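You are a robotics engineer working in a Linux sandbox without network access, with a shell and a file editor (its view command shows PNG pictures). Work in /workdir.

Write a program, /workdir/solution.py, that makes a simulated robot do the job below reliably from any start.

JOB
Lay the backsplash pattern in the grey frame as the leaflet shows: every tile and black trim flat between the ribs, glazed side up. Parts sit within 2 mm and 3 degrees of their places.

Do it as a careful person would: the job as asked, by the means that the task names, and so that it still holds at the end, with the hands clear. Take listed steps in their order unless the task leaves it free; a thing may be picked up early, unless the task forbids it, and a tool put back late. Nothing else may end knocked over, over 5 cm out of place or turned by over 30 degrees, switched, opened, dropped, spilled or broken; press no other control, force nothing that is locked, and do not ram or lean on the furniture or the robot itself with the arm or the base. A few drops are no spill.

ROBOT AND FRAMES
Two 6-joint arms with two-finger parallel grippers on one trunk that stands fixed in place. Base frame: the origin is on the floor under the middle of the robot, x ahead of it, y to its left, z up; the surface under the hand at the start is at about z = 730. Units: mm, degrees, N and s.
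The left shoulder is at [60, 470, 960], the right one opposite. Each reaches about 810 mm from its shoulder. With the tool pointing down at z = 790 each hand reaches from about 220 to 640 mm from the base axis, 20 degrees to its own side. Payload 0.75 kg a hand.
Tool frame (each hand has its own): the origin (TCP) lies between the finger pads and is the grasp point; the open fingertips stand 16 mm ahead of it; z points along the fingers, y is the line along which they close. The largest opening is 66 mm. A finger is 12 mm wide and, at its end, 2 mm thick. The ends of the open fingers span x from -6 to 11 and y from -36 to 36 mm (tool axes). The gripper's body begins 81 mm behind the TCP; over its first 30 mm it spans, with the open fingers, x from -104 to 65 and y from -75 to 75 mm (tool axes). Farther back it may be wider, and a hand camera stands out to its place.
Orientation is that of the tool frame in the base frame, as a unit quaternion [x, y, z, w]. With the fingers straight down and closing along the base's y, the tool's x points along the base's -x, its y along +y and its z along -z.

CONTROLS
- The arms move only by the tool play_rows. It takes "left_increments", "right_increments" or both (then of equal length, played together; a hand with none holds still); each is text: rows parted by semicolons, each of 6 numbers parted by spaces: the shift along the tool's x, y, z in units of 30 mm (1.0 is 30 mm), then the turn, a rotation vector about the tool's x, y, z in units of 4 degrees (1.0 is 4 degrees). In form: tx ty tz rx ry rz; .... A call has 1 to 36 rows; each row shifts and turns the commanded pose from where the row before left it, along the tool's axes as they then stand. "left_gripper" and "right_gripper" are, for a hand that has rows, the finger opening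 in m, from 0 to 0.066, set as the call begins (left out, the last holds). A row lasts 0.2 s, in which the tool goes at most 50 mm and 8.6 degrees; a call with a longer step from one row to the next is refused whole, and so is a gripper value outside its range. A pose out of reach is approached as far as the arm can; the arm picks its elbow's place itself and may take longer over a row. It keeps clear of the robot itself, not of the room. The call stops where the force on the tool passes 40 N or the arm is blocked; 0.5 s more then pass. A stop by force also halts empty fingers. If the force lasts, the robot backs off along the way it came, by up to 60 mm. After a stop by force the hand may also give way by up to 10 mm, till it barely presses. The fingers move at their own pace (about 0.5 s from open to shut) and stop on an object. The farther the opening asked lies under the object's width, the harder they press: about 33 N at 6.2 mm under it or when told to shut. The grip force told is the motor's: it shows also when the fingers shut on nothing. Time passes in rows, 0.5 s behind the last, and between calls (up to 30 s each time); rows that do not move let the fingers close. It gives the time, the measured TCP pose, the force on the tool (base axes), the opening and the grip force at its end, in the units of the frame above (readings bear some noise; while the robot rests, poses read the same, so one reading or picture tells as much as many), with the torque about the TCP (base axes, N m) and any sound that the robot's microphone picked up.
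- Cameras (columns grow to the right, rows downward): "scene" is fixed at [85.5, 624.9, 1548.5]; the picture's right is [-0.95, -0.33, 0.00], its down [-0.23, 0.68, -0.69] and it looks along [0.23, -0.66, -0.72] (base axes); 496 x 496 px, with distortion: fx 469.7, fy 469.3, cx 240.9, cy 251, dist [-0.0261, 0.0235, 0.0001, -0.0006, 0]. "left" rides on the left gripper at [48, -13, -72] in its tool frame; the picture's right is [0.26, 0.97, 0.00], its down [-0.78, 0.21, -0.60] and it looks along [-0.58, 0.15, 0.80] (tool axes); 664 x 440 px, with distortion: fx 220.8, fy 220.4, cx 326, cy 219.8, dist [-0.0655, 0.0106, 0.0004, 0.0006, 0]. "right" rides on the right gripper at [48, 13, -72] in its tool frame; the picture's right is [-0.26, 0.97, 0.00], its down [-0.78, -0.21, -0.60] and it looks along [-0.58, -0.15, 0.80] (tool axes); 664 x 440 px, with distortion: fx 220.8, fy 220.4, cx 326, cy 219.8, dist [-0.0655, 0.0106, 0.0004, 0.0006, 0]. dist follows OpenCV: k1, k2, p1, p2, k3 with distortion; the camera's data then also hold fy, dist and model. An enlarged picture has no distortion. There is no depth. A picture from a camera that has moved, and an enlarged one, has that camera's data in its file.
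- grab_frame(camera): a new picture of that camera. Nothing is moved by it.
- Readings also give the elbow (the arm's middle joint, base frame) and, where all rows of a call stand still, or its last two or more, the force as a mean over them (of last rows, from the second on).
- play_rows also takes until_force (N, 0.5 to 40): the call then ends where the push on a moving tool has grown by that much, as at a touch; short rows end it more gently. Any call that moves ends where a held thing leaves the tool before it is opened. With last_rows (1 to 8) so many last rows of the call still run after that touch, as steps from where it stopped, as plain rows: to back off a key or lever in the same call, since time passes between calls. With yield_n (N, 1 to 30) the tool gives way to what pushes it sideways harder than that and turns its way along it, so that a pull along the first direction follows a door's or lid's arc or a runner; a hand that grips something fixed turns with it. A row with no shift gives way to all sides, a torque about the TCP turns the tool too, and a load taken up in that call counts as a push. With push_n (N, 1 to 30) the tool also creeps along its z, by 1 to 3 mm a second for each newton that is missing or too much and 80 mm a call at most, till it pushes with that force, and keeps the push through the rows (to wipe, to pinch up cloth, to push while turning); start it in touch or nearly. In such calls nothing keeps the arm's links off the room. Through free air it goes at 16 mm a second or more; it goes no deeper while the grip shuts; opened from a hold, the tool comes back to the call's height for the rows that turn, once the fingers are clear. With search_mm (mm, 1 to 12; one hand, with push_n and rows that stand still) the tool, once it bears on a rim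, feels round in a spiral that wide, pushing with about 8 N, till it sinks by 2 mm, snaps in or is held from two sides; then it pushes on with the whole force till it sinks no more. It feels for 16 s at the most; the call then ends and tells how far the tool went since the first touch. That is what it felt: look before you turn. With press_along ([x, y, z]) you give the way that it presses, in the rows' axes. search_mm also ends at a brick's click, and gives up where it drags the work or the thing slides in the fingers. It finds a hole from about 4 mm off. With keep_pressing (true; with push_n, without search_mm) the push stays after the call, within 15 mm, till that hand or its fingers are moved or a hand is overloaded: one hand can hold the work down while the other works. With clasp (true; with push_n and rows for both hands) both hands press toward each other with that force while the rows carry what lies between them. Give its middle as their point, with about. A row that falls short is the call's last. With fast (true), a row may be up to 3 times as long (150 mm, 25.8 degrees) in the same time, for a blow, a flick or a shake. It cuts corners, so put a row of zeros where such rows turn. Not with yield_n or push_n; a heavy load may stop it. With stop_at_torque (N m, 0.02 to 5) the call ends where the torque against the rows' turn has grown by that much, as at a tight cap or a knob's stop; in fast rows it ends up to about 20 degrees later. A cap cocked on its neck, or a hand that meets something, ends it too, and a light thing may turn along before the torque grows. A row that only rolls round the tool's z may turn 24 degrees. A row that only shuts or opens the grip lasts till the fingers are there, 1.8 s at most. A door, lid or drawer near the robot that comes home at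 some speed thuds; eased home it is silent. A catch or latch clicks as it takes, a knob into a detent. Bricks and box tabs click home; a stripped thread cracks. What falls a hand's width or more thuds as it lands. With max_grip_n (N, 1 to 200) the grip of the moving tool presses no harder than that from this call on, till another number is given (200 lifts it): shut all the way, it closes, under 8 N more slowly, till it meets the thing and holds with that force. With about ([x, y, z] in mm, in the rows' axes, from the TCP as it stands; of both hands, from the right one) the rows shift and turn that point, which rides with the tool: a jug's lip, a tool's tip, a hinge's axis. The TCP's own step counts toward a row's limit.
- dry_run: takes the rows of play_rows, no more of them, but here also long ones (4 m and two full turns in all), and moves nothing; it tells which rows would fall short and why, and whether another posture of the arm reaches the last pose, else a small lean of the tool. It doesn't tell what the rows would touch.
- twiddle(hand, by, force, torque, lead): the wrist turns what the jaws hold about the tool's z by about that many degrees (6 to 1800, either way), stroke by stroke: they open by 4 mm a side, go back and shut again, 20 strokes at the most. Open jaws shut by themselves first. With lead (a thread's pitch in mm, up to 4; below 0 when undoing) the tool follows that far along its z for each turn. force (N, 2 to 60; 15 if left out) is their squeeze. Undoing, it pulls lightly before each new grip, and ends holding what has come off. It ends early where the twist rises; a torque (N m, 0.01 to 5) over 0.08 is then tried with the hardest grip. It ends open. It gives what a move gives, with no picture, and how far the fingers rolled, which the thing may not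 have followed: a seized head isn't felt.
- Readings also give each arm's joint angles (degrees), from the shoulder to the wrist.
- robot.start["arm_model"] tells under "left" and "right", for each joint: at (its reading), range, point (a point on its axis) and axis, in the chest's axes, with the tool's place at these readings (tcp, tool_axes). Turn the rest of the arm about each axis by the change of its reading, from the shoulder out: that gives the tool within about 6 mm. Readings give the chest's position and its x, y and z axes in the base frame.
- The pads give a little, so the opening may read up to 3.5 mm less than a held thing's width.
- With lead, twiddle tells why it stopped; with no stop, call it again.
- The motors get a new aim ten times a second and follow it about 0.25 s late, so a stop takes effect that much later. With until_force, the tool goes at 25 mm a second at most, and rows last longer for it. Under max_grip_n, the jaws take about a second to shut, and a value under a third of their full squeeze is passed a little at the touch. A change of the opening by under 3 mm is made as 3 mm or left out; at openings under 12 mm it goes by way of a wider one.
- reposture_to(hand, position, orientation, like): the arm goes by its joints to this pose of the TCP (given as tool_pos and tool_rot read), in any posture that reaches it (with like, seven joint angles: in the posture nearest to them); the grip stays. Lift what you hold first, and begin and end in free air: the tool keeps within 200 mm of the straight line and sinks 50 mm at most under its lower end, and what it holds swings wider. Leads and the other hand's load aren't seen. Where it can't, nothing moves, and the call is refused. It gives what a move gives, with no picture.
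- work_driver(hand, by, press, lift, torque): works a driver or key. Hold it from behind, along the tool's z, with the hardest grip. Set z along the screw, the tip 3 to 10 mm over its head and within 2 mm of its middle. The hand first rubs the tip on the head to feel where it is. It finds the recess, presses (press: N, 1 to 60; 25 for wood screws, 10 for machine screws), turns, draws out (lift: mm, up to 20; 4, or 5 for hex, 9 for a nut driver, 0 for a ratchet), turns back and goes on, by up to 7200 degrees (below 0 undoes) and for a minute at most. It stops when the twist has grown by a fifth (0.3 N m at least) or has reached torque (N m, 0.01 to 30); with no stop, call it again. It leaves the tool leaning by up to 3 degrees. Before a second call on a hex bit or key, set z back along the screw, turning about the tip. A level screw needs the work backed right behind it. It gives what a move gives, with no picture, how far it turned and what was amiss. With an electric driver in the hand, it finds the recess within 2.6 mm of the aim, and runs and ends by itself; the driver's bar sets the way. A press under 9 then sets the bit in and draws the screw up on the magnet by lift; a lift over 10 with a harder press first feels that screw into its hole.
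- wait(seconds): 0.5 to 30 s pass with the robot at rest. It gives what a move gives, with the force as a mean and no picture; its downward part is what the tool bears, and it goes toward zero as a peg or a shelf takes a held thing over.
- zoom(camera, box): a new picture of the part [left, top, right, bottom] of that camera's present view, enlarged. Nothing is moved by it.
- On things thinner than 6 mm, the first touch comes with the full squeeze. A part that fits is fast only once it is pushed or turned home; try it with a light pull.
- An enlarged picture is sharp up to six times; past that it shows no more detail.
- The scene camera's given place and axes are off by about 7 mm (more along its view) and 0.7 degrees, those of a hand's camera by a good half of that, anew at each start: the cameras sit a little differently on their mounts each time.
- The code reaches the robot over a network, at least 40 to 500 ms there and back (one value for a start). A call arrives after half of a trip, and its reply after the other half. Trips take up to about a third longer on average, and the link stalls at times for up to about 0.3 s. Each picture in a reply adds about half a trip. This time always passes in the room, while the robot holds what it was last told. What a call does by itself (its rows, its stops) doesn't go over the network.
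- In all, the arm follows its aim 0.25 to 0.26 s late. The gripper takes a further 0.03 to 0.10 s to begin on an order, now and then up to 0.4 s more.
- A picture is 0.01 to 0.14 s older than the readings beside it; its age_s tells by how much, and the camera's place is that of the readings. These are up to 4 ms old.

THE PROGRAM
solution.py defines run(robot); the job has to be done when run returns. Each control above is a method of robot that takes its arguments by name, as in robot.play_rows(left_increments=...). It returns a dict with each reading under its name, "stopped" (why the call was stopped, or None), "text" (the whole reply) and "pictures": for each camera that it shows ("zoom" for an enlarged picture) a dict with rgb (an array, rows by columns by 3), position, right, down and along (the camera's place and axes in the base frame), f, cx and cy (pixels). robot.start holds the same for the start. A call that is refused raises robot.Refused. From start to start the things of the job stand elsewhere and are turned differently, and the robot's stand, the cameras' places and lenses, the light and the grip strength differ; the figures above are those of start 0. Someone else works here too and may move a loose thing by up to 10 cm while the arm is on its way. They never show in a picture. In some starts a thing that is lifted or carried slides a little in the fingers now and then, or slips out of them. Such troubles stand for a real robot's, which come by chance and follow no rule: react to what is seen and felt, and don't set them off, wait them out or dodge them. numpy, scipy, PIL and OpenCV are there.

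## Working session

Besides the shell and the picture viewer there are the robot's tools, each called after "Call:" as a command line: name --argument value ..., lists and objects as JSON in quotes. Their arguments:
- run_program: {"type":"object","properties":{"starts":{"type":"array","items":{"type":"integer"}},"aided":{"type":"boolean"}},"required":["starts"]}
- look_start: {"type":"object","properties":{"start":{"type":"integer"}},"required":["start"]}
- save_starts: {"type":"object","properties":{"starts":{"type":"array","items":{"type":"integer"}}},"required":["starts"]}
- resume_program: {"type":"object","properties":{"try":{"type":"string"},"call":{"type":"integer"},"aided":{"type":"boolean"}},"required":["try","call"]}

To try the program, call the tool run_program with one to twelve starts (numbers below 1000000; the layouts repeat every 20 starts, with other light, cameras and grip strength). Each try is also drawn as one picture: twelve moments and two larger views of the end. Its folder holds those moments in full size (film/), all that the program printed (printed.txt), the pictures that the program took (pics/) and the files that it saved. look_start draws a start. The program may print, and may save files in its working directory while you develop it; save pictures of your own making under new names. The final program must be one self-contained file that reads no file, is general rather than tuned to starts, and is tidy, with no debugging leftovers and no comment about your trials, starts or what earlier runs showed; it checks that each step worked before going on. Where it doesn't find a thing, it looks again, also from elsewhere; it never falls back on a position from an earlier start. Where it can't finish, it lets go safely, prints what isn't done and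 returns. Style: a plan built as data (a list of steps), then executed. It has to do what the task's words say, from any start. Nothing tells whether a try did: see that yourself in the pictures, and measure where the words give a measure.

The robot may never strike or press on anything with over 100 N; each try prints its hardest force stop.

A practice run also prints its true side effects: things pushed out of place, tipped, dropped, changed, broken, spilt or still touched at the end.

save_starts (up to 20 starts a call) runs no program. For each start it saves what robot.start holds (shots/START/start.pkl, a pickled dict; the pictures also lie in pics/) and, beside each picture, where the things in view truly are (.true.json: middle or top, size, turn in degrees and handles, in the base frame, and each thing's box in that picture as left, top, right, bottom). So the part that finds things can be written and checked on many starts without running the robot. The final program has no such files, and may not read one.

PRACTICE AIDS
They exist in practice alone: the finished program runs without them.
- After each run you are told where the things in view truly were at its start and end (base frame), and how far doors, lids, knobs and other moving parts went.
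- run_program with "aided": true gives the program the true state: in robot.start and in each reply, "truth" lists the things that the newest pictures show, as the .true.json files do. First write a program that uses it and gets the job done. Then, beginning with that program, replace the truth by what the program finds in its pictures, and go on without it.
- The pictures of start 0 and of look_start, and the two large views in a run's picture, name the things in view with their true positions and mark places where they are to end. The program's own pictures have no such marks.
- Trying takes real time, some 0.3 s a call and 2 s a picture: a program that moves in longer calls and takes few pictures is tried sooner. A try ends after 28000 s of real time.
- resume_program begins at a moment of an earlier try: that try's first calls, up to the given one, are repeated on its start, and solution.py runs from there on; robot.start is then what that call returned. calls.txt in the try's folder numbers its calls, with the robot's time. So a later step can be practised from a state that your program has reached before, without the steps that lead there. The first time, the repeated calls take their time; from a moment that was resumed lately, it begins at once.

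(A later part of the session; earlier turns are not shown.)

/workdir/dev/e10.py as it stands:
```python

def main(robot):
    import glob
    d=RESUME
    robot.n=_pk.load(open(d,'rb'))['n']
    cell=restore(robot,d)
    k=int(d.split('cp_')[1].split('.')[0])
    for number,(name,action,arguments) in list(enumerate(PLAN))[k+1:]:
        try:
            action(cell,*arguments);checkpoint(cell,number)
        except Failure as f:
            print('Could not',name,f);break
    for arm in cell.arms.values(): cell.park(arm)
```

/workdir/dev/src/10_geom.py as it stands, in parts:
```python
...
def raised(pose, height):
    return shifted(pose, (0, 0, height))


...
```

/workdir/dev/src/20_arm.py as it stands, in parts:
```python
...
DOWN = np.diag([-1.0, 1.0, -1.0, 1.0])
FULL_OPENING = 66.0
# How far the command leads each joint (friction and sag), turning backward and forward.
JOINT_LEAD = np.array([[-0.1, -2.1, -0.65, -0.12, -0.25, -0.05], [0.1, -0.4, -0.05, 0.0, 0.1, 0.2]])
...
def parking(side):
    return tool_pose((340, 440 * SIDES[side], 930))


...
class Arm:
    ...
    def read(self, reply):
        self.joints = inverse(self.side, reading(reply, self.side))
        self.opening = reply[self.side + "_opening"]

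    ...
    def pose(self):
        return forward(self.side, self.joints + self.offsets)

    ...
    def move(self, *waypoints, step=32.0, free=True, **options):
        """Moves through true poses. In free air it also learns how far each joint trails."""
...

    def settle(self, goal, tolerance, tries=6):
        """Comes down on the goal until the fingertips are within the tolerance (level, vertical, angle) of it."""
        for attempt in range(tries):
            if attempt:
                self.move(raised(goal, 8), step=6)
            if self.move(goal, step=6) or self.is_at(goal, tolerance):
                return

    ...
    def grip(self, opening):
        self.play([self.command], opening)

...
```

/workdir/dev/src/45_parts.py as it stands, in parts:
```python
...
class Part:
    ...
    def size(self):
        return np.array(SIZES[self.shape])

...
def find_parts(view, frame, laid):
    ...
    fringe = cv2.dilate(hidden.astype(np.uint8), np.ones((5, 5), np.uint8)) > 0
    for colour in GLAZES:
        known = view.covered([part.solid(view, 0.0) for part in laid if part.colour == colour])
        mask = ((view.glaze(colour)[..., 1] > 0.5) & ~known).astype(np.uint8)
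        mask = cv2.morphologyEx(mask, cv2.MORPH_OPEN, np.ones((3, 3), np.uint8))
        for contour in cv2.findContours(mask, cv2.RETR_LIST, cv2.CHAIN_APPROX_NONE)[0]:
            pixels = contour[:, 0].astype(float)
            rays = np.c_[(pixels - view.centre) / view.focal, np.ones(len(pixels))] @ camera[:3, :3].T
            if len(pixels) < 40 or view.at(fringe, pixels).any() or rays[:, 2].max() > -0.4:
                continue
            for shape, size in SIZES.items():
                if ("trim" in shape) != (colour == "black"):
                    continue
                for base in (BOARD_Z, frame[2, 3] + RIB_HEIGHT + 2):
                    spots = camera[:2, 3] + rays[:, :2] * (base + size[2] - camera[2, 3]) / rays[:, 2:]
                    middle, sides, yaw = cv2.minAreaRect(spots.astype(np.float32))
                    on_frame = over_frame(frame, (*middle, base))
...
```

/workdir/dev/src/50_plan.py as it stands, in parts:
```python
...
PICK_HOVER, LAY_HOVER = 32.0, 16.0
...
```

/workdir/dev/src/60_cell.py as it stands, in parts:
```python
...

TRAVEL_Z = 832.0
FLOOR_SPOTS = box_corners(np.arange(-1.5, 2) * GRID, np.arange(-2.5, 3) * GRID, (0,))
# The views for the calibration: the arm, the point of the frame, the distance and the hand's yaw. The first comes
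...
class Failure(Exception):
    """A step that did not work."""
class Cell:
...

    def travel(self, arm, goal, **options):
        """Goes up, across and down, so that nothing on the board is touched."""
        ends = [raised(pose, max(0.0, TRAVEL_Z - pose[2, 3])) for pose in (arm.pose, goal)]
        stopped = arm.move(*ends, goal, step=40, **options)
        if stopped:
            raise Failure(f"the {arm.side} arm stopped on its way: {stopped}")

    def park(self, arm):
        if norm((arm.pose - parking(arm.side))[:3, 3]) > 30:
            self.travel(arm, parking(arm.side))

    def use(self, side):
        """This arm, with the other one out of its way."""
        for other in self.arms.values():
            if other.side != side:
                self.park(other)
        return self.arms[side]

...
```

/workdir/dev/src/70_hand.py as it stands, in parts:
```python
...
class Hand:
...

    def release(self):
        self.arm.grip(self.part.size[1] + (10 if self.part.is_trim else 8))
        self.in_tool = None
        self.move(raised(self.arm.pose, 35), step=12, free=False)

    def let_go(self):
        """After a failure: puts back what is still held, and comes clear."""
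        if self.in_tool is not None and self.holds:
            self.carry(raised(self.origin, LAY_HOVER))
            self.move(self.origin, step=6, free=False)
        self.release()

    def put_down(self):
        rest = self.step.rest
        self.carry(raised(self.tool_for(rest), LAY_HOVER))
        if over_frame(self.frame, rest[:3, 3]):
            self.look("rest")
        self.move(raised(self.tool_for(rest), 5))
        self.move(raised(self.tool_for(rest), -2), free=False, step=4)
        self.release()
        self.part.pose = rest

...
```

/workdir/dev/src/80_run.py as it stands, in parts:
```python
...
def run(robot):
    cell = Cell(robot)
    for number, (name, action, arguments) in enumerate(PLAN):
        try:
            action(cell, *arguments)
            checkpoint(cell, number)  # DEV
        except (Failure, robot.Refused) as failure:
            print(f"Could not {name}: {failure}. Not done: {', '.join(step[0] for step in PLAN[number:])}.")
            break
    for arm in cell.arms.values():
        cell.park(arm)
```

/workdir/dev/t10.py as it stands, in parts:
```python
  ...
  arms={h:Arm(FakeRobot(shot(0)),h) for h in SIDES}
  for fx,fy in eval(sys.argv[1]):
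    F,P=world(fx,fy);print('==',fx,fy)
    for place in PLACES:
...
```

View /workdir/start0/pics/000_scene.png

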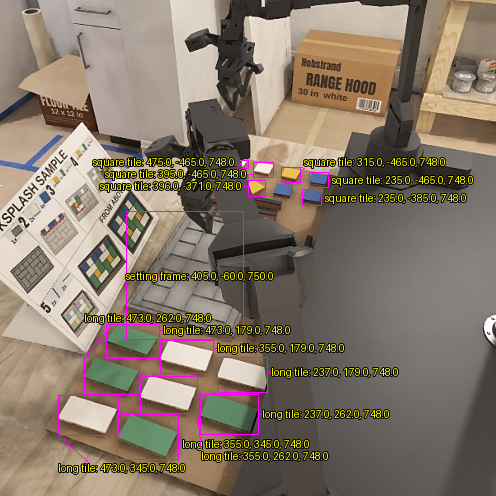

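```bash
cd /workdir/dev; sed -i 's/for fx,fy in eval(sys.argv\[1\]):/for fx,fy,*fa in eval(sys.argv[1]):/; s/F,P=world(fx,fy);/F,P=world(fx,fy,*fa);/' t10.py; python3 t10.py "[(455,90),(505,-10),(505,40),(555,90),(555,40)]" | grep -v 'ile at.*| .* | '; cat ../runs/015_start16/printed.txt | grep -v '^   \(part\|held\|frame\|gap\|grasp\)' | cut -c1-170 | head -60
```

```text
== 455 90
far trim                0.4s  | left 0/-55/0.0/14.0 roll 12 yaw -90 to [ 1 -1] q [54. 56. 61. 50.]
left trim               0.9s  | right 0/0/0.0/14.0 at [-48. -96.  34.   0.] | left 0/0/0.0/14.0 roll 12 yaw 0 to [ 1 -1] q [ 40.  84.  65. -39.]
right trim              0.2s  | right 16/0/0.0/14.0 roll 12 yaw 0 to [1 1] q [57. 51. 73. 57.]
near trim               0.3s  | left 0/0/0.0/14.0 roll 12 yaw -90 to [1 1] q [44. 75. 69. 45.]
== 505 -10
far trim                0.5s  | right 16/-110/0.0/14.0 roll 15 yaw 90 to [1 1] q [ 58.  49.  52. -64.]
left trim               0.7s  | right 0/0/0.0/14.0 at [-84.   0.  34.   0.] | left 8/0/0.0/14.0 roll 12 yaw 0 to [ 1 -1] q [ 56.  53.  75. -45.]
right trim              0.2s  | right 0/0/0.0/14.0 roll 12 yaw 0 to [1 1] q [59. 47. 83. 40.]
near trim               0.3s  | right 0/-55/0.0/14.0 roll 12 yaw 90 to [ 1 -1] q [ 56.  53.  81. -45.]
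== 505 40
far trim                0.4s  | left 8/-110/0.0/14.0 roll 15 yaw -90 to [ 1 -1] q [57. 50. 56. 59.]
left trim               0.7s  | right 0/0/0.0/14.0 at [-84. -48.  34.   0.] | left 0/0/0.0/14.0 roll 12 yaw 0 to [ 1 -1] q [ 54.  57.  78. -38.]
right trim              0.2s  | right 0/-45/0.0/14.0 roll 12 yaw 0 to [1 1] q [58. 47. 84. 46.]
near trim               0.3s  | left 0/0/0.0/14.0 roll 12 yaw -90 to [1 1] q [61. 41. 86. 43.]
== 555 90
far trim                0.3s  | left 0/-110/0.0/14.0 roll 22 yaw -90 to [ 1 -1] q [61. 44. 56. 56.]
left trim               0.8s  | right 16/-45/0.0/14.0 at [-84. -48.  34.   0.] | left 0/0/0.0/14.0 roll 12 yaw 0 to [ 1 -1] q [ 58.  48.  81. -31.]
right trim              0.2s  | right 27/-45/0.0/14.0 roll 12 yaw 0 to [1 1] q [60. 47. 68. 59.]
near trim               0.3s  | left 8/0/0.0/14.0 roll 12 yaw -90 to [1 1] q [55. 53. 76. 54.]
== 555 40
far trim                0.3s  | left 16/-110/0.0/14.0 roll 22 yaw -90 to [ 1 -1] q [61. 46. 47. 68.]
left trim               0.7s  | right 0/-45/0.0/14.0 at [-84. -48.  34.   0.] | left 16/0/0.0/14.0 roll 12 yaw 0 to [ 1 -1] q [ 52.  61.  63. -43.]
right trim              0.2s  | right 16/-45/0.0/14.0 roll 12 yaw 0 to [1 1] q [57. 52. 71. 50.]
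near trim               0.3s  | left 16/0/0.0/14.0 roll 12 yaw -90 to [1 1] q [59. 46. 74. 53.]
checkpoint 0 call 15
      found blue square [ 291.13 -367.18  753.98    0.14   -0.09   91.7 ]
      found blue square [ 290.91 -287.87  753.96    0.1    -0.06   92.98]
      found white long [291.43 276.09 754.78   0.66  -0.16   2.49]
      found black long trim [301.81  36.91 764.06  -0.08  -0.04  90.13]
      found black long trim [247.19  49.79 764.23  -0.03   0.07  88.68]
      found blue square [ 524.52 -288.37  753.94    0.06    0.07   90.19]
      found blue square [ 366.41 -289.01  753.93    0.02    0.03   93.18]
      found blue square [ 287.51 -368.82  753.88    0.03    0.      2.28]
      found blue square [ 287.19 -289.28  753.97    0.     -0.     93.2 ]
      found yellow square [ 445.5  -288.77  753.96    0.07   -0.01  177.38]
      found yellow square [ 366.66 -368.27  753.96    0.02    0.03   87.32]
      found white square [ 525.07 -367.72  754.03    0.02    0.03   87.31]
      found white square [ 445.98 -368.11  753.98    0.08    0.02  178.15]
      found blue square [ 527.48 -287.99  753.92    0.08    0.02   90.18]
      found blue square [ 368.45 -288.66  754.06    0.03   -0.      3.25]
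      found blue square [ 289.17 -368.77  753.85    0.06   -0.03    2.17]
      found blue square [ 288.78 -289.07  753.89    0.02   -0.02    3.31]
      found yellow square [ 447.97 -288.2   754.08   -0.02    0.02   87.09]
      found yellow square [ 368.66 -368.2   754.15   -0.02    0.02   87.23]
      found black short trim [ 448.53 -219.6   763.78   -0.01    0.03    0.32]
      found black short trim [ 448.09 -173.45  763.96   -0.      0.05    0.16]
      found blue square [ 526.55 -287.72  754.03    0.03    0.01   89.99]
      found yellow square [ 446.75 -288.07  754.25   -0.03   -0.04  177.25]
      found white square [ 526.79 -367.54  754.12   -0.01    0.01   87.22]
      found white square [ 447.11 -367.82  754.23   -0.03    0.     88.21]
      found green long [529.21 359.58 753.99  -0.     0.2   -0.03]
      found green long [411.49 442.84 753.94   0.12   0.01 177.9 ]
      found green long [ 293.37  359.5   754.48    0.01   -0.02 -179.95]
      found white long [528.87 442.49 754.12   0.04   0.15   2.08]
      found white long [411.63 359.62 754.37  -0.05  -0.06   3.13]
      found green long [528.62 359.   753.87   0.21   0.03 179.87]
      found green long [535.68 285.77 754.02   0.13  -0.02 171.04]
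      found green long [410.59 442.08 753.91   0.12  -0.   178.09]
      found white long [410.59 358.78 754.36   0.08  -0.03   2.96]
      found white long [410.96 275.71 754.45  -0.01  -0.06   3.  ]
   survey missing {} 20
checkpoint 1 call 28
   STEP blue square tile at row 1, column 1 right Grip(lean=0, offset=0, roll=0.0, room=14.0) call 28 None
   STEP blue square tile at row 1, column 1 left Grip(lean=0, offset=0, roll=0.0, room=14.0) call 46 (array([1, 1]), 10, np.float64(0.0))
   SEAT blue square tile at row 1, column 1 [0.58 0.25 0.5 ] [ 0.53  0.2  -0.01 -0.29  0.95 -0.12] TRUE [  3. 129. -12.] yaw -9 tilt 0 frame [455.0, 40.0] -90.0
checkpoint 2 call 88
   STEP white square tile at row 1, column 2 right Grip(lean=0, offset=0, roll=0.0, room=14.0) call 88 None
   STEP white square tile at row 1, column 2 left Grip(lean=0, offset=0, roll=0.0, room=14.0) call 103 (array([-1, -1]), 10, np.float64(-90.00000000000001))
white square tile at row 1, column 2: the fingers did not get hold of the part
      found blue square [ 288.01 -365.26  754.08    0.09   -0.04   91.53]
      found blue square [ 288.35 -286.03  754.06    0.07   -0.03   92.45]
      found yellow square [ 447.42 -286.91  754.05    0.04   -0.09   86.52]
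      found yellow square [ 367.39 -365.83  754.07    0.01   -0.01   86.94]
      found white square [ 447.29 -366.98  754.02    0.02   -0.01  177.81]
      found white square [376.32  -8.5  774.23  -0.43   0.84  89.38]
      found white long [411.61 277.74 754.48   0.4   -0.12   2.5 ]
      found white long [412.07 360.94 754.    -0.     0.01   2.93]
   survey missing {} 20
   STEP white square tile at row 1, column 2 left Grip(lean=8, offset=0, roll=0.0, room=14.0) call 118 (array([-1, -1]), 10, np.float64(-90.00000000000001))
   SEAT white square tile at row 1, column 2 [0.66 0.57 1.1 ] [ 0.57 -0.48 -0.01  0.69  2.07  0.2 ] TRUE [0. 0. 0.] yaw 0 tilt 0 frame [455.0, 40.0] -90.0
checkpoint 3 call 142
   STEP blue square tile at row 1, column 3 right Grip(lean=0, offset=0, roll=0.0, room=14.0) call 142 None
   STEP blue square tile at row 1, column 3 left Grip(lean=0, offset=0, roll=0.0, room=14.0) call 161 (array([-1, -1]), 10, np.float64(-90.00000000000001))
   SEAT blue square tile at row 1, column 3 [0.22 0.51 0.44] [-0.07  0.36 -0.26 -0.08  0.38  0.38] TRUE [0. 0. 0.] yaw 0 tilt 0 frame [455.0, 40.0] -90.0
```

```bash
cd /workdir/dev; cat > ed.py <<'E'
def sub(f,a,b,n=1):
    s=open('/workdir/dev/src/'+f).read(); assert s.count(a)==n,(f,a,s.count(a)); open('/workdir/dev/src/'+f,'w').write(s.replace(a,b))
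def between(f,a,b,new):
    s=open('/workdir/dev/src/'+f).read(); i=s.index(a); j=s.index(b,i) if b else len(s); open('/workdir/dev/src/'+f,'w').write(s[:i]+new+s[j:])
E
python3 - <<'E'
from ed import *
sub('60_cell.py','TRAVEL_Z = 832.0\n','')
sub('20_arm.py','FULL_OPENING = 66.0\n','FULL_OPENING, TRAVEL_Z = 66.0, 832.0\n')
between('60_cell.py','    def travel(self','    def use(self','''    def travel(self, arm, goal, **options):
        stopped = arm.travel(goal, **options)
        if stopped:
            raise Failure(f"the {arm.side} arm stopped on its way: {stopped}")

''')
sub('60_cell.py','''            if other.side != side:
                self.park(other)
''','''            if other.side != side and norm((other.pose - parking(other.side))[:3, 3]) > 30:
                self.travel(other, parking(other.side))
''')
sub('20_arm.py','''    def settle(self''','''    def travel(self, goal, **options):
        """Goes up, across and down, so that nothing on the board is touched."""
        ends = [raised(pose, max(0.0, TRAVEL_Z - pose[2, 3])) for pose in (self.pose, goal)]
        return self.move(*ends, goal, step=40, **options)

    def settle(self''')
between('70_hand.py','    def release(self','    def put_down','''    def release(self):
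        self.arm.grip(self.part.size[1] + (10 if self.part.is_trim else 8))
        self.in_tool = None
        self.arm.move(raised(self.arm.pose, 35), step=12, free=False)

    def let_go(self):
        """After a failure: puts back what is still held, and comes clear."""
        if self.in_tool is not None and self.holds:
            self.arm.travel(raised(self.origin, LAY_HOVER))
            self.arm.move(self.origin, step=6, free=False)
        self.release()

''')
sub('80_run.py','cell.park(arm)','arm.travel(parking(arm.side))')
sub('45_parts.py','''            if len(pixels) < 40 or''','''            if len(pixels) < 40 or''')
E
sed -i 's/cell.park(arm)/arm.travel(parking(arm.side))/' e10.py; ./mk.sh; grep -n "park(" src/*
```

```text
(no output)
```

Call:
run_program --starts '[4,3,1,2,10,13]' --aided true

```text
start 4: the program ran to its end; ended at 854 s after 610 calls; force stops 0; side effects: none; picture: runs/017_start4/film.png
truly, at the start (base frame, mm): setting frame middle [555.0, 90.0, 750.0], turned -90.0 degrees; long tile middle [505.0, 329.0, 748.0], turned 3.0 degrees; long tile middle [505.0, 495.0, 748.0], turned -2.0 degrees; long tile middle [635.0, 408.0, 748.0], turned -167.0 degrees; long tile middle [387.0, 329.0, 748.0], turned 2.0 degrees; square tile middle [551.0, -255.0, 748.0], turned -5.0 degrees; long tile middle [505.0, 412.0, 748.0], turned 3.0 degrees; long tile middle [623.0, 329.0, 748.0], turned -2.0 degrees; long tile middle [387.0, 412.0, 748.0], turned 0.0 degrees; long tile middle [623.0, 495.0, 748.0], turned 2.0 degrees; square tile middle [465.0, -315.0, 748.0], turned -93.0 degrees; square tile middle [393.0, -247.0, 748.0], turned 46.0 degrees; square tile middle [539.0, -323.0, 748.0], turned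 -6.0 degrees; square tile middle [625.0, -235.0, 748.0], turned -90.0 degrees; square tile middle [385.0, -315.0, 748.0], turned -88.0 degrees; square tile middle [625.0, -315.0, 748.0], turned -93.0 degrees
truly, at the end (base frame, mm): setting frame middle [554.0, 91.0, 750.0], turned -90.0 degrees; long tile middle [578.0, 187.0, 760.0], turned -90.0 degrees; long tile middle [508.0, 64.0, 765.0], turned -1.0 degrees; long tile middle [506.0, 211.0, 760.0], turned -179.0 degrees; long tile middle [482.0, 139.0, 760.0], turned -90.0 degrees; square tile middle [551.0, -255.0, 748.0], turned -5.0 degrees; long tile middle [578.0, 43.0, 760.0], turned -90.0 degrees; long tile middle [554.0, 115.0, 760.0], turned 0.0 degrees; long tile middle [387.0, 412.0, 748.0], turned 0.0 degrees; long tile middle [623.0, 495.0, 748.0], turned 2.0 degrees; square tile middle [530.0, 163.0, 760.0], turned 0.0 degrees; square tile middle [626.0, 68.0, 760.0], turned 0.0 degrees; square tile middle [626.0, 19.0, 760.0], turned 90.0 degrees; square tile middle [626.0, -29.0, 760.0], turned -91.0 degrees; square tile middle [626.0, 115.0, 760.0], turned -90.0 degrees; square tile middle [625.0, 163.0, 760.0], turned 0.0 degrees
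lumn 4 [0.31 0.22 0.76] [ 0.28  0.17 -0.04  0.19  0.8  -0.06] TRUE [0. 0. 0.] yaw 0 tilt 0 frame [554.0, 91.0] -90.0
checkpoint 13 call 581
   STEP green long tile at row 3, column 4 left Grip(lean=22, offset=0, roll=0.0, room=14.0) call 581 (array([ 1, -1]), 13, np.float64(0.0))
   part 132 132 moved [ 0.13  0.25 -1.47 -0.03  0.26 -0.14] 418.0
   part 132 132 moved [-0.3   0.02  0.13  0.04 -0.06  0.02] 420.0
   grasp miss [ 0.84 -0.52 -0.92 -0.02  0.14  0.03]
   held 109 109 moved [ 0.66 -0.09 -0.72 -0.07 -0.05  0.11] 44.0
   held 85 109 moved [ 0.05 -0.11 -0.05  0.15 -0.06  0.03] 44.0
   frame left 550 566 moved [ 0.26  0.02 -0.66 -0.06  0.35  0.13]
   gap above [4.92 1.78 7.28]
   held 89 109 moved [-0.06  0.07  0.07 -0.04  0.01  0.11] 44.0
   frame left 538 548 moved [ 0.2  -0.13 -0.07 -0.03  0.24  0.12]
   gap landed [5.2  2.51 0.14] [ 0.41  0.26 -0.28] [ 0.08 -0.6  -0.35  0.26 -0.56 -0.75]
   gap [2.58 0.66 0.23] aimed [ 2.2  -0.49  0.8 ] [0.29 0.32 0.32] [ 0.05 -0.98  0.51 -0.02 -0.76 -0.73]
   gap [-0.2   1.12 -1.9 ] aimed [-0.42 -0.7   0.8 ] [0.4  0.45 0.35] [-0.07 -1.3   0.77  0.08 -1.04 -0.05]
   gap [-0.11  1.41 -2.1 ] aimed [-0.4 -1.5  0.8] [0.4  0.45 0.35] [-0.19 -2.78  0.12  0.3  -0.67  0.05]
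   gap [-0.88  0.7   1.09] aimed [-0.31 -2.3   0.8 ] [0.42 0.21 0.28] [-0.21 -2.44 -0.06  0.13 -0.7  -0.08]
   held 87 110 moved [ 0.12  0.1  -0.06 -0.15 -2.11 -0.08] 44.2
   frame left 540 553 moved [ 0.4   0.01 -0.08 -0.02  0.19  0.07]
   gap seated [-1.19  0.13  2.78]
   frame left 689 692 moved [ 0.51  0.19  0.08 -0.01  0.09  0.02]
   part 132 132 moved [ 1.96 -2.27  5.16 -6.26 -2.46 -0.65] 353.0
   SEAT green long tile at row 3, column 4 [1.98 2.85 9.6 ] [ 1.61 -2.29  5.06 -6.26 -2.55 -0.66] TRUE [ 2. -3.  5.] yaw -1 tilt 8 frame [554.0, 91.0] -90.0
   frame left 826 826 moved [-0.18  0.12 -0.4   0.08 -0.01 -0.01]
   part 132 132 moved [ 0.11  0.05 -0.11  0.02  0.57 -0.18] 323.0
   SEAT green long tile at row 3, column 4 [2.54 2.97 9.26] [ 2.14 -2.23  5.25 -6.28 -1.88 -0.85] TRUE [ 2. -3.  5.] yaw -1 tilt 8 frame [554.0, 91.0] -90.0
   NOT SEATED
Could not lay the green long tile at row 3, column 4: there is no such part within reach. Not done: lay the green long tile at row 3, column 4, lay the yellow square tile at row 3, column 5, lay the green long tile at row 2, column 6, lay the white long tile at row 4, column 5, lay the far trim, lay the left trim, lay the right trim, lay the near trim, check the pattern.
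calls 610 real s 989 robot s 854.0

start 3: the program ran to its end; ended at 1161 s after 797 calls; force stops 0; side effects: none; picture: runs/017_start3/film.png
truly, at the start (base frame, mm): setting frame middle [405.0, 40.0, 750.0], turned -90.0 degrees; long tile middle [355.0, 279.0, 748.0], turned 3.0 degrees; long tile middle [355.0, 445.0, 748.0], turned -2.0 degrees; long tile middle [473.0, 362.0, 748.0], turned 0.0 degrees; long tile middle [237.0, 279.0, 748.0], turned 2.0 degrees; square tile middle [407.0, -271.0, 748.0], turned -122.0 degrees; long tile middle [355.0, 362.0, 748.0], turned 3.0 degrees; long tile middle [473.0, 279.0, 748.0], turned -2.0 degrees; long tile middle [237.0, 362.0, 748.0], turned 0.0 degrees; long tile middle [473.0, 445.0, 748.0], turned 2.0 degrees; square tile middle [315.0, -365.0, 748.0], turned -93.0 degrees; square tile middle [235.0, -285.0, 748.0], turned -87.0 degrees; square tile middle [395.0, -365.0, 748.0], turned -92.0 degrees; square tile middle [475.0, -285.0, 748.0], turned -90.0 degrees; square tile middle [235.0, -365.0, 748.0], turned -88.0 degrees; square tile middle [475.0, -365.0, 748.0], turned -93.0 degrees
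truly, at the end (base frame, mm): setting frame middle [407.0, 39.0, 750.0], turned -90.0 degrees; long tile middle [432.0, 135.0, 760.0], turned -90.0 degrees; long tile middle [407.0, -80.0, 760.0], turned 0.0 degrees; long tile middle [360.0, 159.0, 760.0], turned 0.0 degrees; long tile middle [335.0, 88.0, 760.0], turned -90.0 degrees; square tile middle [384.0, 112.0, 760.0], turned -91.0 degrees; long tile middle [431.0, -9.0, 760.0], turned -90.0 degrees; long tile middle [407.0, 63.0, 760.0], turned 0.0 degrees; long tile middle [359.0, 16.0, 760.0], turned 180.0 degrees; long tile middle [335.0, -56.0, 760.0], turned -90.0 degrees; square tile middle [383.0, -32.0, 760.0], turned 0.0 degrees; square tile middle [479.0, 15.0, 760.0], turned 179.0 degrees; square tile middle [478.0, -33.0, 760.0], turned -90.0 degrees; square tile middle [480.0, 159.0, 760.0], turned 89.0 degrees; square tile middle [478.0, -82.0, 760.0], turned 0.0 degrees; square tile middle [479.0, 111.0, 760.0], turned 0.0 degrees
73  0.3   0.25  0.74]
   gap along [ 3.82  0.55 -0.84] -7 [ 1.09 -0.16 -1.66  0.72 -0.89  0.99]
   gap along [ 3.63 -0.07 -1.07] -7 [ 1.17 -0.05 -1.36  0.87 -1.2   0.84]
   gap along [ 3.53 -0.37 -1.27] -7 [ 1.05  0.07 -1.61  0.85 -1.07  0.75]
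   held 49 70 moved [ 3.7  -0.1   0.04  0.05 -0.23  0.82] 13.3
   frame left 318 318 moved [ 0.2  -0.28  0.27  0.02  0.05 -0.1 ]
   gap above [ 6.08  3.83 11.12]
   frame left 139 139 moved [ 0.55 -0.01 -0.39 -0.03 -0.02 -0.02]
   gap landed [6.13 2.78 2.47] [-0.37 -0.14 -0.5 ] [ 0.09  0.01 -1.23  0.31  0.49 -0.68]
   gap along [-0.5   1.27  1.32] -3 [ 0.51 -0.17 -1.38  0.45  0.78  0.02]
   gap along [-0.07  0.08 -1.39] -7 [ 0.81 -0.23 -1.55  0.6   0.22  0.45]
   gap across [-0.86 -0.08  0.28] [ 1.08 -5.87  2.24 12.65  0.64  0.42] [ 0.03 -0.02 -1.29  0.19 -0.36  0.07]
   frame left 1067 1072 moved [-0.31 -0.25 -0.68  0.05  0.21 -0.2 ]
   part 116 152 moved [ 3.67  0.66  4.2  -0.03 -0.03 -0.13] 69.0
   SEAT left trim [3.23 0.96 4.91] [ 3.23  0.96  4.56 -0.05 -0.21 -0.  ] 
   NOT SEATED
   STEP left trim left Grip(lean=0, offset=0, roll=0.0, room=14.0) call 773 (array([ 1, -1]), 12, np.float64(0.0))
   frame left 368 368 moved [ 0.15 -0.21 -0.26 -0.01  0.08 -0.02]
   part 112 127 moved [ 5.77 -0.6  -0.55  0.   -0.25 -0.15] 17.0
   frame left 227 228 moved [ 0.61 -0.44 -0.32 -0.03  0.05 -0.03]
   part 112 119 moved [ 2.03 -0.05 -2.13 -0.01 -0.08 -0.04] 18.0
   grasp miss [-0.31 -0.88 -0.17 -0.12  0.02 -0.38]
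   held 49 67 moved [-13.1   -0.51  -0.31  -0.09   0.5    0.25] 13.3
   held 45 67 moved [-0.33  0.06 -0.08 -0.02 -0.03 -0.01] 13.3
   frame left 293 293 moved [-0.    0.3   0.16  0.02  0.07 -0.09]
   gap above [7.31 4.69 7.78]
   frame left 135 137 moved [ 0.57  0.02 -0.22 -0.03 -0.02 -0.01]
   gap landed [7.04 3.63 3.12] [0.03 0.01 0.02] [ 0.16  0.1  -0.5   0.3  -0.25  0.14]
   gap along [2.55 1.92 0.97] -3 [ 0.74 -0.09 -1.73  0.44  0.31  0.62]
   gap along [ 2.82  0.42 -1.46] -7 [ 1.08  0.   -1.9   0.7  -0.69  1.03]
   gap across [ 2.01 -0.64 -0.53] [-1.72 -6.11  1.64 12.5   0.75  0.25] [ 0.   -0.03 -1.38  0.4  -0.37 -0.23]
   frame left 1061 1063 moved [-0.11 -0.3  -0.22  0.01  0.21 -0.18]
   part 130 152 moved [ 4.47  0.97  5.9  -0.05 -0.01  0.12] 68.0
   SEAT left trim [4.02 1.61 6.41] [ 3.99  1.21  6.06 -0.05 -0.21  0.24] 
   NOT SEATED
Could not lay the left trim: it does not lie flat. Not done: lay the left trim, lay the right trim, lay the near trim, check the pattern.
calls 797 real s 1494 robot s 1161.2

start 1: the program ran to its end; ended at 824 s after 643 calls; force stops 0; side effects: none; picture: runs/017_start1/film.png
truly, at the start (base frame, mm): setting frame middle [505.0, -10.0, 750.0], turned -90.0 degrees; long tile middle [455.0, 229.0, 748.0], turned 3.0 degrees; long tile middle [436.0, 404.0, 748.0], turned -75.0 degrees; long tile middle [573.0, 312.0, 748.0], turned 0.0 degrees; long tile middle [337.0, 229.0, 748.0], turned 2.0 degrees; square tile middle [495.0, -335.0, 748.0], turned -93.0 degrees; long tile middle [455.0, 312.0, 748.0], turned 3.0 degrees; long tile middle [573.0, 229.0, 748.0], turned -2.0 degrees; long tile middle [337.0, 312.0, 748.0], turned 0.0 degrees; long tile middle [573.0, 395.0, 748.0],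 turned 2.0 degrees; square tile middle [415.0, -415.0, 748.0], turned -93.0 degrees; square tile middle [335.0, -335.0, 748.0], turned -87.0 degrees; square tile middle [495.0, -415.0, 748.0], turned -92.0 degrees; square tile middle [575.0, -335.0, 748.0], turned -90.0 degrees; square tile middle [323.0, -420.0, 748.0], turned -116.0 degrees; square tile middle [575.0, -415.0, 748.0], turned -93.0 degrees
truly, at the end (base frame, mm): setting frame middle [505.0, -10.0, 750.0], turned -90.0 degrees; long tile middle [529.0, 86.0, 760.0], turned -91.0 degrees; long tile middle [457.0, 110.0, 760.0], turned 0.0 degrees; long tile middle [455.0, 312.0, 748.0], turned 3.0 degrees; long tile middle [505.0, 14.0, 760.0], turned 0.0 degrees; long tile middle [457.0, -34.0, 760.0], turned 0.0 degrees; long tile middle [529.0, -58.0, 760.0], turned 90.0 degrees; square tile middle [481.0, -82.0, 760.0], turned -90.0 degrees; square tile middle [577.0, -34.0, 760.0], turned 180.0 degrees; square tile middle [577.0, -82.0, 760.0], turned -90.0 degrees; square tile middle [576.0, 110.0, 760.0], turned 90.0 degrees; square tile middle [577.0, -130.0, 760.0], turned -90.0 degrees; square tile middle [577.0, 62.0, 760.0], turned 0.0 degrees; square tile middle [577.0, 14.0, 760.0], turned 179.0 degrees; long trim middle [347.0, -10.0, 752.0], turned -90.0 degrees; short trim middle [495.0, -220.0, 752.0], turned 0.0 degrees
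.73]
      found black long trim [307.04 -13.87 763.78  -0.03   0.04  89.76]
      found black long trim [349.81 -14.1  763.76   0.02   0.08  89.75]
      found black long trim [306.65 -13.64 763.82  -0.04   0.07  89.77]
      found black short trim [ 495.77 -274.87  763.84    0.2     0.03    7.66]
      found black short trim [ 494.85 -219.36  763.81    0.01   -0.27  179.85]
      found black short trim [ 496.06 -221.38  763.88    0.1    -0.06  179.71]
      found black long trim [349.46 -15.54 763.57  -0.05   0.17  89.71]
      found black long trim [306.3  -14.95 763.58  -0.14   0.16  89.73]
      found black long trim [350.25 -10.26 763.47   0.22  -0.07  89.82]
      found black long trim [307.08 -11.88 763.11   0.41  -0.38  89.76]
      found black short trim [ 499.84 -276.15  763.82    0.13   -0.      7.7 ]
      found white long [461.24 307.55 753.85   0.31   0.14   2.78]
      found black short trim [ 498.13 -277.03  763.85    0.03   -0.      7.54]
      found black short trim [ 497.39 -221.72  763.93    0.      0.    179.67]
      found white long [460.85 308.09 753.95   0.08   0.12   2.68]
      found black short trim [ 498.14 -277.45  763.85    0.01   -0.      7.52]
      found black short trim [ 497.45 -221.96  763.88   -0.01   -0.01  179.74]
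      found black short trim [ 496.13 -277.13  763.8     0.03    0.14    7.47]
      found black short trim [ 495.22 -222.04  763.87    0.23    0.    179.7 ]
      found black long trim [349.33 -11.81 763.    -0.75   0.88  89.48]
      found white long [459.73 307.53 754.05   0.05   0.13   2.71]
      found black long trim [350.72 -13.06 763.17   0.67  -0.51  90.  ]
      found white long [460.63 308.2  754.01   0.08   0.11   2.73]
      found black short trim [ 498.02 -277.84  763.85   -0.01   -0.      7.46]
      found white long [461.1  308.93 753.98  -0.     0.11   2.54]
      found black short trim [ 495.65 -277.91  763.8    -0.      0.15    7.46]
      found white long [460.39 308.62 754.14  -0.01   0.09   2.74]
      found white long [460.85 309.3  754.09  -0.03   0.1    2.59]
      found white long [461.26 309.94 754.13  -0.12   0.03   2.58]
   survey missing {('green', 'long'): 1} 19
Could not lay the green long tile at row 2, column 6: there is no such part within reach. Not done: lay the green long tile at row 2, column 6, lay the white long tile at row 4, column 5, lay the far trim, lay the left trim, lay the right trim, lay the near trim, check the pattern.
calls 643 real s 1001 robot s 824.4

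start 2: the program ran to its end; ended at 800 s after 522 calls; force stops 2, the hardest at 40 N; side effects: none; picture: runs/017_start2/film.png
truly, at the start (base frame, mm): setting frame middle [455.0, 90.0, 750.0], turned -90.0 degrees; long tile middle [405.0, 329.0, 748.0], turned 3.0 degrees; long tile middle [405.0, 495.0, 748.0], turned -2.0 degrees; long tile middle [523.0, 412.0, 748.0], turned 0.0 degrees; long tile middle [287.0, 329.0, 748.0], turned 2.0 degrees; square tile middle [445.0, -235.0, 748.0], turned -93.0 degrees; long tile middle [405.0, 412.0, 748.0], turned 3.0 degrees; long tile middle [523.0, 329.0, 748.0], turned -2.0 degrees; long tile middle [287.0, 412.0, 748.0], turned 0.0 degrees; long tile middle [537.0, 497.0, 748.0], turned -7.0 degrees; square tile middle [365.0, -315.0, 748.0], turned -93.0 degrees; square tile middle [268.0, -226.0, 748.0], turned 174.0 degrees; square tile middle [445.0, -315.0, 748.0], turned -92.0 degrees; square tile middle [525.0, -235.0, 748.0], turned -90.0 degrees; square tile middle [285.0, -315.0, 748.0], turned -88.0 degrees; square tile middle [525.0, -315.0, 748.0], turned -93.0 degrees
truly, at the end (base frame, mm): setting frame middle [454.0, 91.0, 750.0], turned -91.0 degrees; long tile middle [478.0, 187.0, 760.0], turned -91.0 degrees; long tile middle [405.0, 495.0, 748.0], turned -2.0 degrees; long tile middle [523.0, 412.0, 748.0], turned 0.0 degrees; long tile middle [287.0, 329.0, 748.0], turned 2.0 degrees; square tile middle [445.0, -235.0, 748.0], turned -93.0 degrees; long tile middle [405.0, 412.0, 748.0], turned 3.0 degrees; long tile middle [453.0, 116.0, 760.0], turned -1.0 degrees; long tile middle [287.0, 412.0, 748.0], turned 0.0 degrees; long tile middle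 [537.0, 497.0, 748.0], turned -7.0 degrees; square tile middle [414.0, -21.0, 765.0], turned -15.0 degrees; square tile middle [527.0, 211.0, 760.0], turned -91.0 degrees; square tile middle [525.0, 18.0, 760.0], turned -91.0 degrees; square tile middle [525.0, 115.0, 760.0], turned -1.0 degrees; square tile middle [525.0, -29.0, 760.0], turned -90.0 degrees; square tile middle [526.0, 162.0, 760.0], turned 0.0 degrees
7.5  -228.03  753.97    0.03   -0.     87.96]
      found yellow square [405.41 -17.64 771.56   0.99   0.07  75.93]
      found black short trim [ 438.88 -159.71  763.88    0.02    0.      0.54]
      found black short trim [ 438.68 -114.14  763.94   -0.01    0.      0.51]
   survey missing {} 20
   STEP yellow square tile at row 3, column 2 left Grip(lean=0, offset=0, roll=0.0, room=14.0) call 472 (array([1, 1]), 13, np.float64(0.0))
   part 76 76 moved [ 1.07 -7.1  -2.34 -0.37 -0.36 -0.22] 250.0
   part 84 84 moved [-0.81 -0.8  -0.26 -0.29 -0.28 -0.11] 204.0
   grasp miss [  0.07   4.14 -16.09   0.27   0.25   0.08]
yellow square tile at row 3, column 2: the fingers did not get hold of the part
   frame left 947 1035 moved [-0.3  -0.01  0.    0.09  0.05  0.01]
      found yellow square [ 437.37 -228.08  753.94    0.05    0.02   87.53]
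      found yellow square [405.1  -17.88 771.93   0.55  -0.26  75.7 ]
      found black short trim [ 438.69 -159.72  763.88    0.02    0.      0.62]
      found black short trim [ 438.44 -114.12  763.98   -0.      0.01    0.47]
   survey missing {} 20
   STEP yellow square tile at row 3, column 2 left Grip(lean=27, offset=0, roll=0.0, room=14.0) call 496 (array([1, 1]), 13, np.float64(0.0))
   part 84 84 moved [ 5.76  2.69 -2.44 -0.61 -1.09 -0.15] 156.0
   part 84 84 moved [ 0.23  0.24 -0.28 -0.22 -0.26 -0.15] 148.0
   grasp miss [ -7.48 -11.51  -5.15   1.39  -1.38  -0.07]
yellow square tile at row 3, column 2: the fingers did not get hold of the part
   frame left 983 1054 moved [ 0.21  0.01  0.32  0.04 -0.01  0.01]
      found yellow square [ 437.45 -228.35  754.      0.02   -0.03   87.65]
      found yellow square [404.71 -17.69 772.52   1.19   0.63  75.99]
      found black short trim [ 438.8  -159.87  763.88    0.02    0.      0.64]
      found black short trim [ 438.51 -114.36  763.94   -0.01    0.      0.56]
   survey missing {} 20
Could not lay the yellow square tile at row 3, column 2: the fingers did not get hold of the part. Not done: lay the yellow square tile at row 3, column 2, lay the green long tile at row 3, column 1, lay the white long tile at row 4, column 2, lay the white long tile at row 2, column 4, lay the green long tile at row 3, column 4, lay the yellow square tile at row 3, column 5, lay the green long tile at row 2, column 6, lay the white long tile at row 4, column 5, lay the far trim, lay the left trim, lay the right trim, lay the near trim, check the pattern.
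calls 522 real s 825 robot s 799.4

start 10: the program ran to its end; ended at 878 s after 669 calls; force stops 0; side effects: none; picture: runs/017_start10/film.png
truly, at the start (base frame, mm): setting frame middle [412.0, 82.0, 750.0], turned -85.0 degrees; long tile middle [355.0, 329.0, 748.0], turned 3.0 degrees; long tile middle [355.0, 495.0, 748.0], turned -2.0 degrees; long tile middle [473.0, 412.0, 748.0], turned 0.0 degrees; long tile middle [237.0, 329.0, 748.0], turned 2.0 degrees; square tile middle [395.0, -235.0, 748.0], turned -93.0 degrees; long tile middle [355.0, 412.0, 748.0], turned 3.0 degrees; long tile middle [473.0, 329.0, 748.0], turned -2.0 degrees; long tile middle [237.0, 412.0, 748.0], turned 0.0 degrees; long tile middle [468.0, 514.0, 748.0], turned 125.0 degrees; square tile middle [315.0, -315.0, 748.0], turned -93.0 degrees; square tile middle [235.0, -235.0, 748.0], turned -87.0 degrees; square tile middle [395.0, -315.0, 748.0], turned -92.0 degrees; square tile middle [475.0, -235.0, 748.0], turned -90.0 degrees; square tile middle [231.0, -327.0, 748.0], turned 109.0 degrees; square tile middle [475.0, -315.0, 748.0], turned -93.0 degrees
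truly, at the end (base frame, mm): setting frame middle [412.0, 82.0, 750.0], turned -85.0 degrees; long tile middle [428.0, 179.0, 760.0], turned -85.0 degrees; long tile middle [369.0, 4.0, 772.0], turned -55.0 degrees; long tile middle [355.0, 198.0, 760.0], turned 5.0 degrees; long tile middle [237.0, 329.0, 748.0], turned 2.0 degrees; square tile middle [394.0, 9.0, 760.0], turned -85.0 degrees; long tile middle [337.0, 124.0, 760.0], turned -86.0 degrees; long tile middle [410.0, 106.0, 760.0], turned 5.0 degrees; long tile middle [367.0, 54.0, 760.0], turned 5.0 degrees; long tile middle [440.0, 36.0, 760.0], turned 94.0 degrees; square tile middle [382.0, 152.0, 760.0], turned 4.0 degrees; square tile middle [486.0, 63.0, 760.0], turned 5.0 degrees; square tile middle [489.0, 16.0, 760.0], turned -85.0 degrees; square tile middle [493.0, -32.0, 760.0], turned -85.0 degrees; square tile middle [482.0, 112.0, 760.0], turned -175.0 degrees; square tile middle [478.0, 160.0, 760.0], turned 5.0 degrees
-0.5  -0.01 -0.08 -0.03]
   STEP green long tile at row 2, column 6 right Grip(lean=0, offset=0, roll=0.0, room=14.0) call 560 (array([ 1, -1]), 13, np.float64(0.0))
   part 97 132 moved [-0.63  2.92  0.13 -0.03  0.22 -0.1 ] 392.0
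   part 95 132 moved [-0.06 -0.16 -0.11  0.01  0.09 -0.01] 569.0
   grasp miss [ 1.28  1.42  3.17 -0.65  0.26  0.03]
green long tile at row 2, column 6: the fingers did not get hold of the part
   frame left 1318 1418 moved [-0.6  -1.5   1.   -0.1   0.1  -0.02]
      found black short trim [ 394.22 -168.32  763.7     0.15   -0.13  179.43]
      found black short trim [ 394.79 -122.8   763.72    0.15   -0.06  179.37]
      found black long trim [248.31  90.81 763.45  -0.13   0.17  89.4 ]
      found black long trim [204.46  91.52 763.96  -0.09   0.12  89.48]
      found black short trim [ 392.94 -168.74  763.78    0.27   -0.1   179.36]
      found black short trim [ 393.3  -123.34  763.8     0.26   -0.04  179.38]
      found black long trim [247.87  88.21 763.05  -0.49   0.55  89.32]
      found black long trim [204.1   88.34 763.52  -0.48   0.5   89.44]
      found black short trim [ 393.96 -169.06  763.67    0.13   -0.    179.48]
      found black short trim [ 394.47 -123.1   763.81    0.15   -0.01  179.46]
      found black long trim [248.25  90.48 763.5   -0.04   0.06  89.44]
      found black long trim [204.37  91.52 764.09  -0.03   0.02  89.48]
      found black short trim [ 393.9  -169.08  763.71    0.16    0.01  179.45]
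      found black short trim [ 394.42 -123.16  763.75    0.15    0.    179.36]
      found black short trim [ 393.19 -169.18  763.79    0.28    0.01  179.39]
      found black short trim [ 393.67 -123.46  763.84    0.25   -0.    179.34]
      found black long trim [248.39  89.95 763.2    0.27  -0.25  89.51]
      found black long trim [204.46  91.34 763.74   0.22  -0.19  89.5 ]
      found white long [240.47 327.73 754.18   0.04   0.01   1.39]
      found white long [240.57 328.33 754.01   0.02   0.04   1.48]
      found black long trim [248.23  89.09 763.37   0.49  -0.46  89.52]
      found black long trim [204.38  89.54 763.53   0.62  -0.6   89.45]
   survey missing {('green', 'long'): 1} 19
Could not lay the green long tile at row 2, column 6: there is no such part within reach. Not done: lay the green long tile at row 2, column 6, lay the white long tile at row 4, column 5, lay the far trim, lay the left trim, lay the right trim, lay the near trim, check the pattern.
calls 669 real s 1033 robot s 877.8

start 13: the program ran to its end; ended at 1575 s after 1003 calls; force stops 0; side effects: none; picture: runs/017_start13/film.png
truly, at the start (base frame, mm): setting frame middle [555.0, 40.0, 750.0], turned -90.0 degrees; long tile middle [505.0, 279.0, 748.0], turned 3.0 degrees; long tile middle [505.0, 445.0, 748.0], turned -2.0 degrees; long tile middle [623.0, 362.0, 748.0], turned 0.0 degrees; long tile middle [387.0, 279.0, 748.0], turned 2.0 degrees; square tile middle [545.0, -285.0, 748.0], turned -93.0 degrees; long tile middle [505.0, 362.0, 748.0], turned 3.0 degrees; long tile middle [623.0, 279.0, 748.0], turned -2.0 degrees; long tile middle [387.0, 362.0, 748.0], turned 0.0 degrees; long tile middle [605.0, 452.0, 748.0], turned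 -71.0 degrees; square tile middle [464.0, -378.0, 748.0], turned -155.0 degrees; square tile middle [385.0, -285.0, 748.0], turned -87.0 degrees; square tile middle [545.0, -365.0, 748.0], turned -92.0 degrees; square tile middle [625.0, -285.0, 748.0], turned -90.0 degrees; square tile middle [385.0, -365.0, 748.0], turned -88.0 degrees; square tile middle [614.0, -383.0, 748.0], turned -72.0 degrees
truly, at the end (base frame, mm): setting frame middle [555.0, 40.0, 750.0], turned -90.0 degrees; long tile middle [579.0, 136.0, 760.0], turned -90.0 degrees; long tile middle [507.0, 16.0, 760.0], turned 0.0 degrees; long tile middle [507.0, 160.0, 760.0], turned 0.0 degrees; long tile middle [482.0, 89.0, 760.0], turned -90.0 degrees; square tile middle [531.0, -31.0, 760.0], turned -90.0 degrees; long tile middle [579.0, -8.0, 760.0], turned -90.0 degrees; long tile middle [555.0, 64.0, 760.0], turned -1.0 degrees; long tile middle [555.0, -80.0, 760.0], turned 179.0 degrees; long tile middle [483.0, -56.0, 760.0], turned -90.0 degrees; square tile middle [531.0, 112.0, 760.0], turned -91.0 degrees; square tile middle [627.0, 16.0, 760.0], turned 0.0 degrees; square tile middle [627.0, -31.0, 760.0], turned -180.0 degrees; square tile middle [627.0, -80.0, 760.0], turned -91.0 degrees; square tile middle [626.0, 65.0, 760.0], turned -90.0 degrees; square tile middle [627.0, 113.0, 760.0], turned -90.0 degrees
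ort trim [ 544.78 -214.    763.8    -0.02    0.15    0.  ]
   survey missing {('black', 'long trim'): 1} 19
   STEP far trim left Grip(lean=22, offset=-110, roll=0.0, room=14.0) call 902 (array([ 1, -1]), 22, np.float64(-90.00000000000001))
   frame left 491 506 moved [-0.29 -0.07  0.32 -0.08  0.04  0.  ]
   part 232 238 moved [-1.32  0.04 -0.11 -0.    0.01 -0.01] 151.0
   frame left 401 445 moved [-0.12 -0.18  0.14 -0.07  0.11  0.02]
   part 230 238 moved [ 0.64 -0.14 -0.11 -0.    0.01 -0.07] 329.0
   frame left 299 328 moved [-0.24 -0.35  0.18 -0.15  0.06 -0.01]
   part 207 238 moved [-0.23 -0.25 -0.19 -0.    0.01 -0.03] 473.0
   grasp miss [-1.13  0.12 -0.12  0.02  0.12  0.06]
   held 46 61 moved [ 0.86 -1.96 -0.29 -0.35 -0.59 -0.78] 13.3
   [stopped] stopped in row 7 (left hand): the held thing left the tool; the commanded pose is now the measured one
far trim: the left arm stopped on its way: stopped in row 7 (left hand): the held thing left the tool; the commanded pose is now the measured one
   frame left 1397 1463 moved [ 0.45 -0.07 -0.08 -0.07  0.11  0.05]
      found black short trim [ 546.2  -210.6   763.75    0.19    0.1     0.26]
      found black short trim [ 546.43 -210.97  763.84    0.09    0.02    0.19]
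      found black short trim [ 546.29 -165.84  763.89    0.05    0.      0.16]
      found blue square [877.64   4.25 754.11   0.04  -0.02  89.65]
      found black short trim [ 546.52 -163.83  763.97    0.07    0.02    0.18]
      found black short trim [ 544.11 -166.53  763.83    0.19   -0.07  179.96]
      found black short trim [ 546.18 -212.76  763.84    0.01    0.02 -179.96]
      found black short trim [ 546.03 -167.16  763.91   -0.06   -0.   -179.95]
      found black short trim [ 545.99 -212.79  763.87   -0.01   -0.01    0.03]
      found black short trim [ 546.21 -167.11  763.87    0.     -0.      0.01]
      found black short trim [ 544.37 -213.33  763.85    0.01    0.1     0.07]
      found black short trim [ 544.26 -167.86  763.9     0.19    0.    179.95]
      found black short trim [ 546.15 -213.29  763.82    0.03    0.04  179.97]
      found black short trim [ 544.79 -213.7   763.83   -0.02    0.11    0.18]
      found white long [700.84 759.32 754.35  -0.05   0.1   94.86]
   survey missing {('black', 'long trim'): 2} 19
Could not lay the far trim: there is no such part within reach. Not done: lay the far trim, lay the left trim, lay the right trim, lay the near trim, check the pattern.
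calls 1003 real s 1708 robot s 1574.6
```

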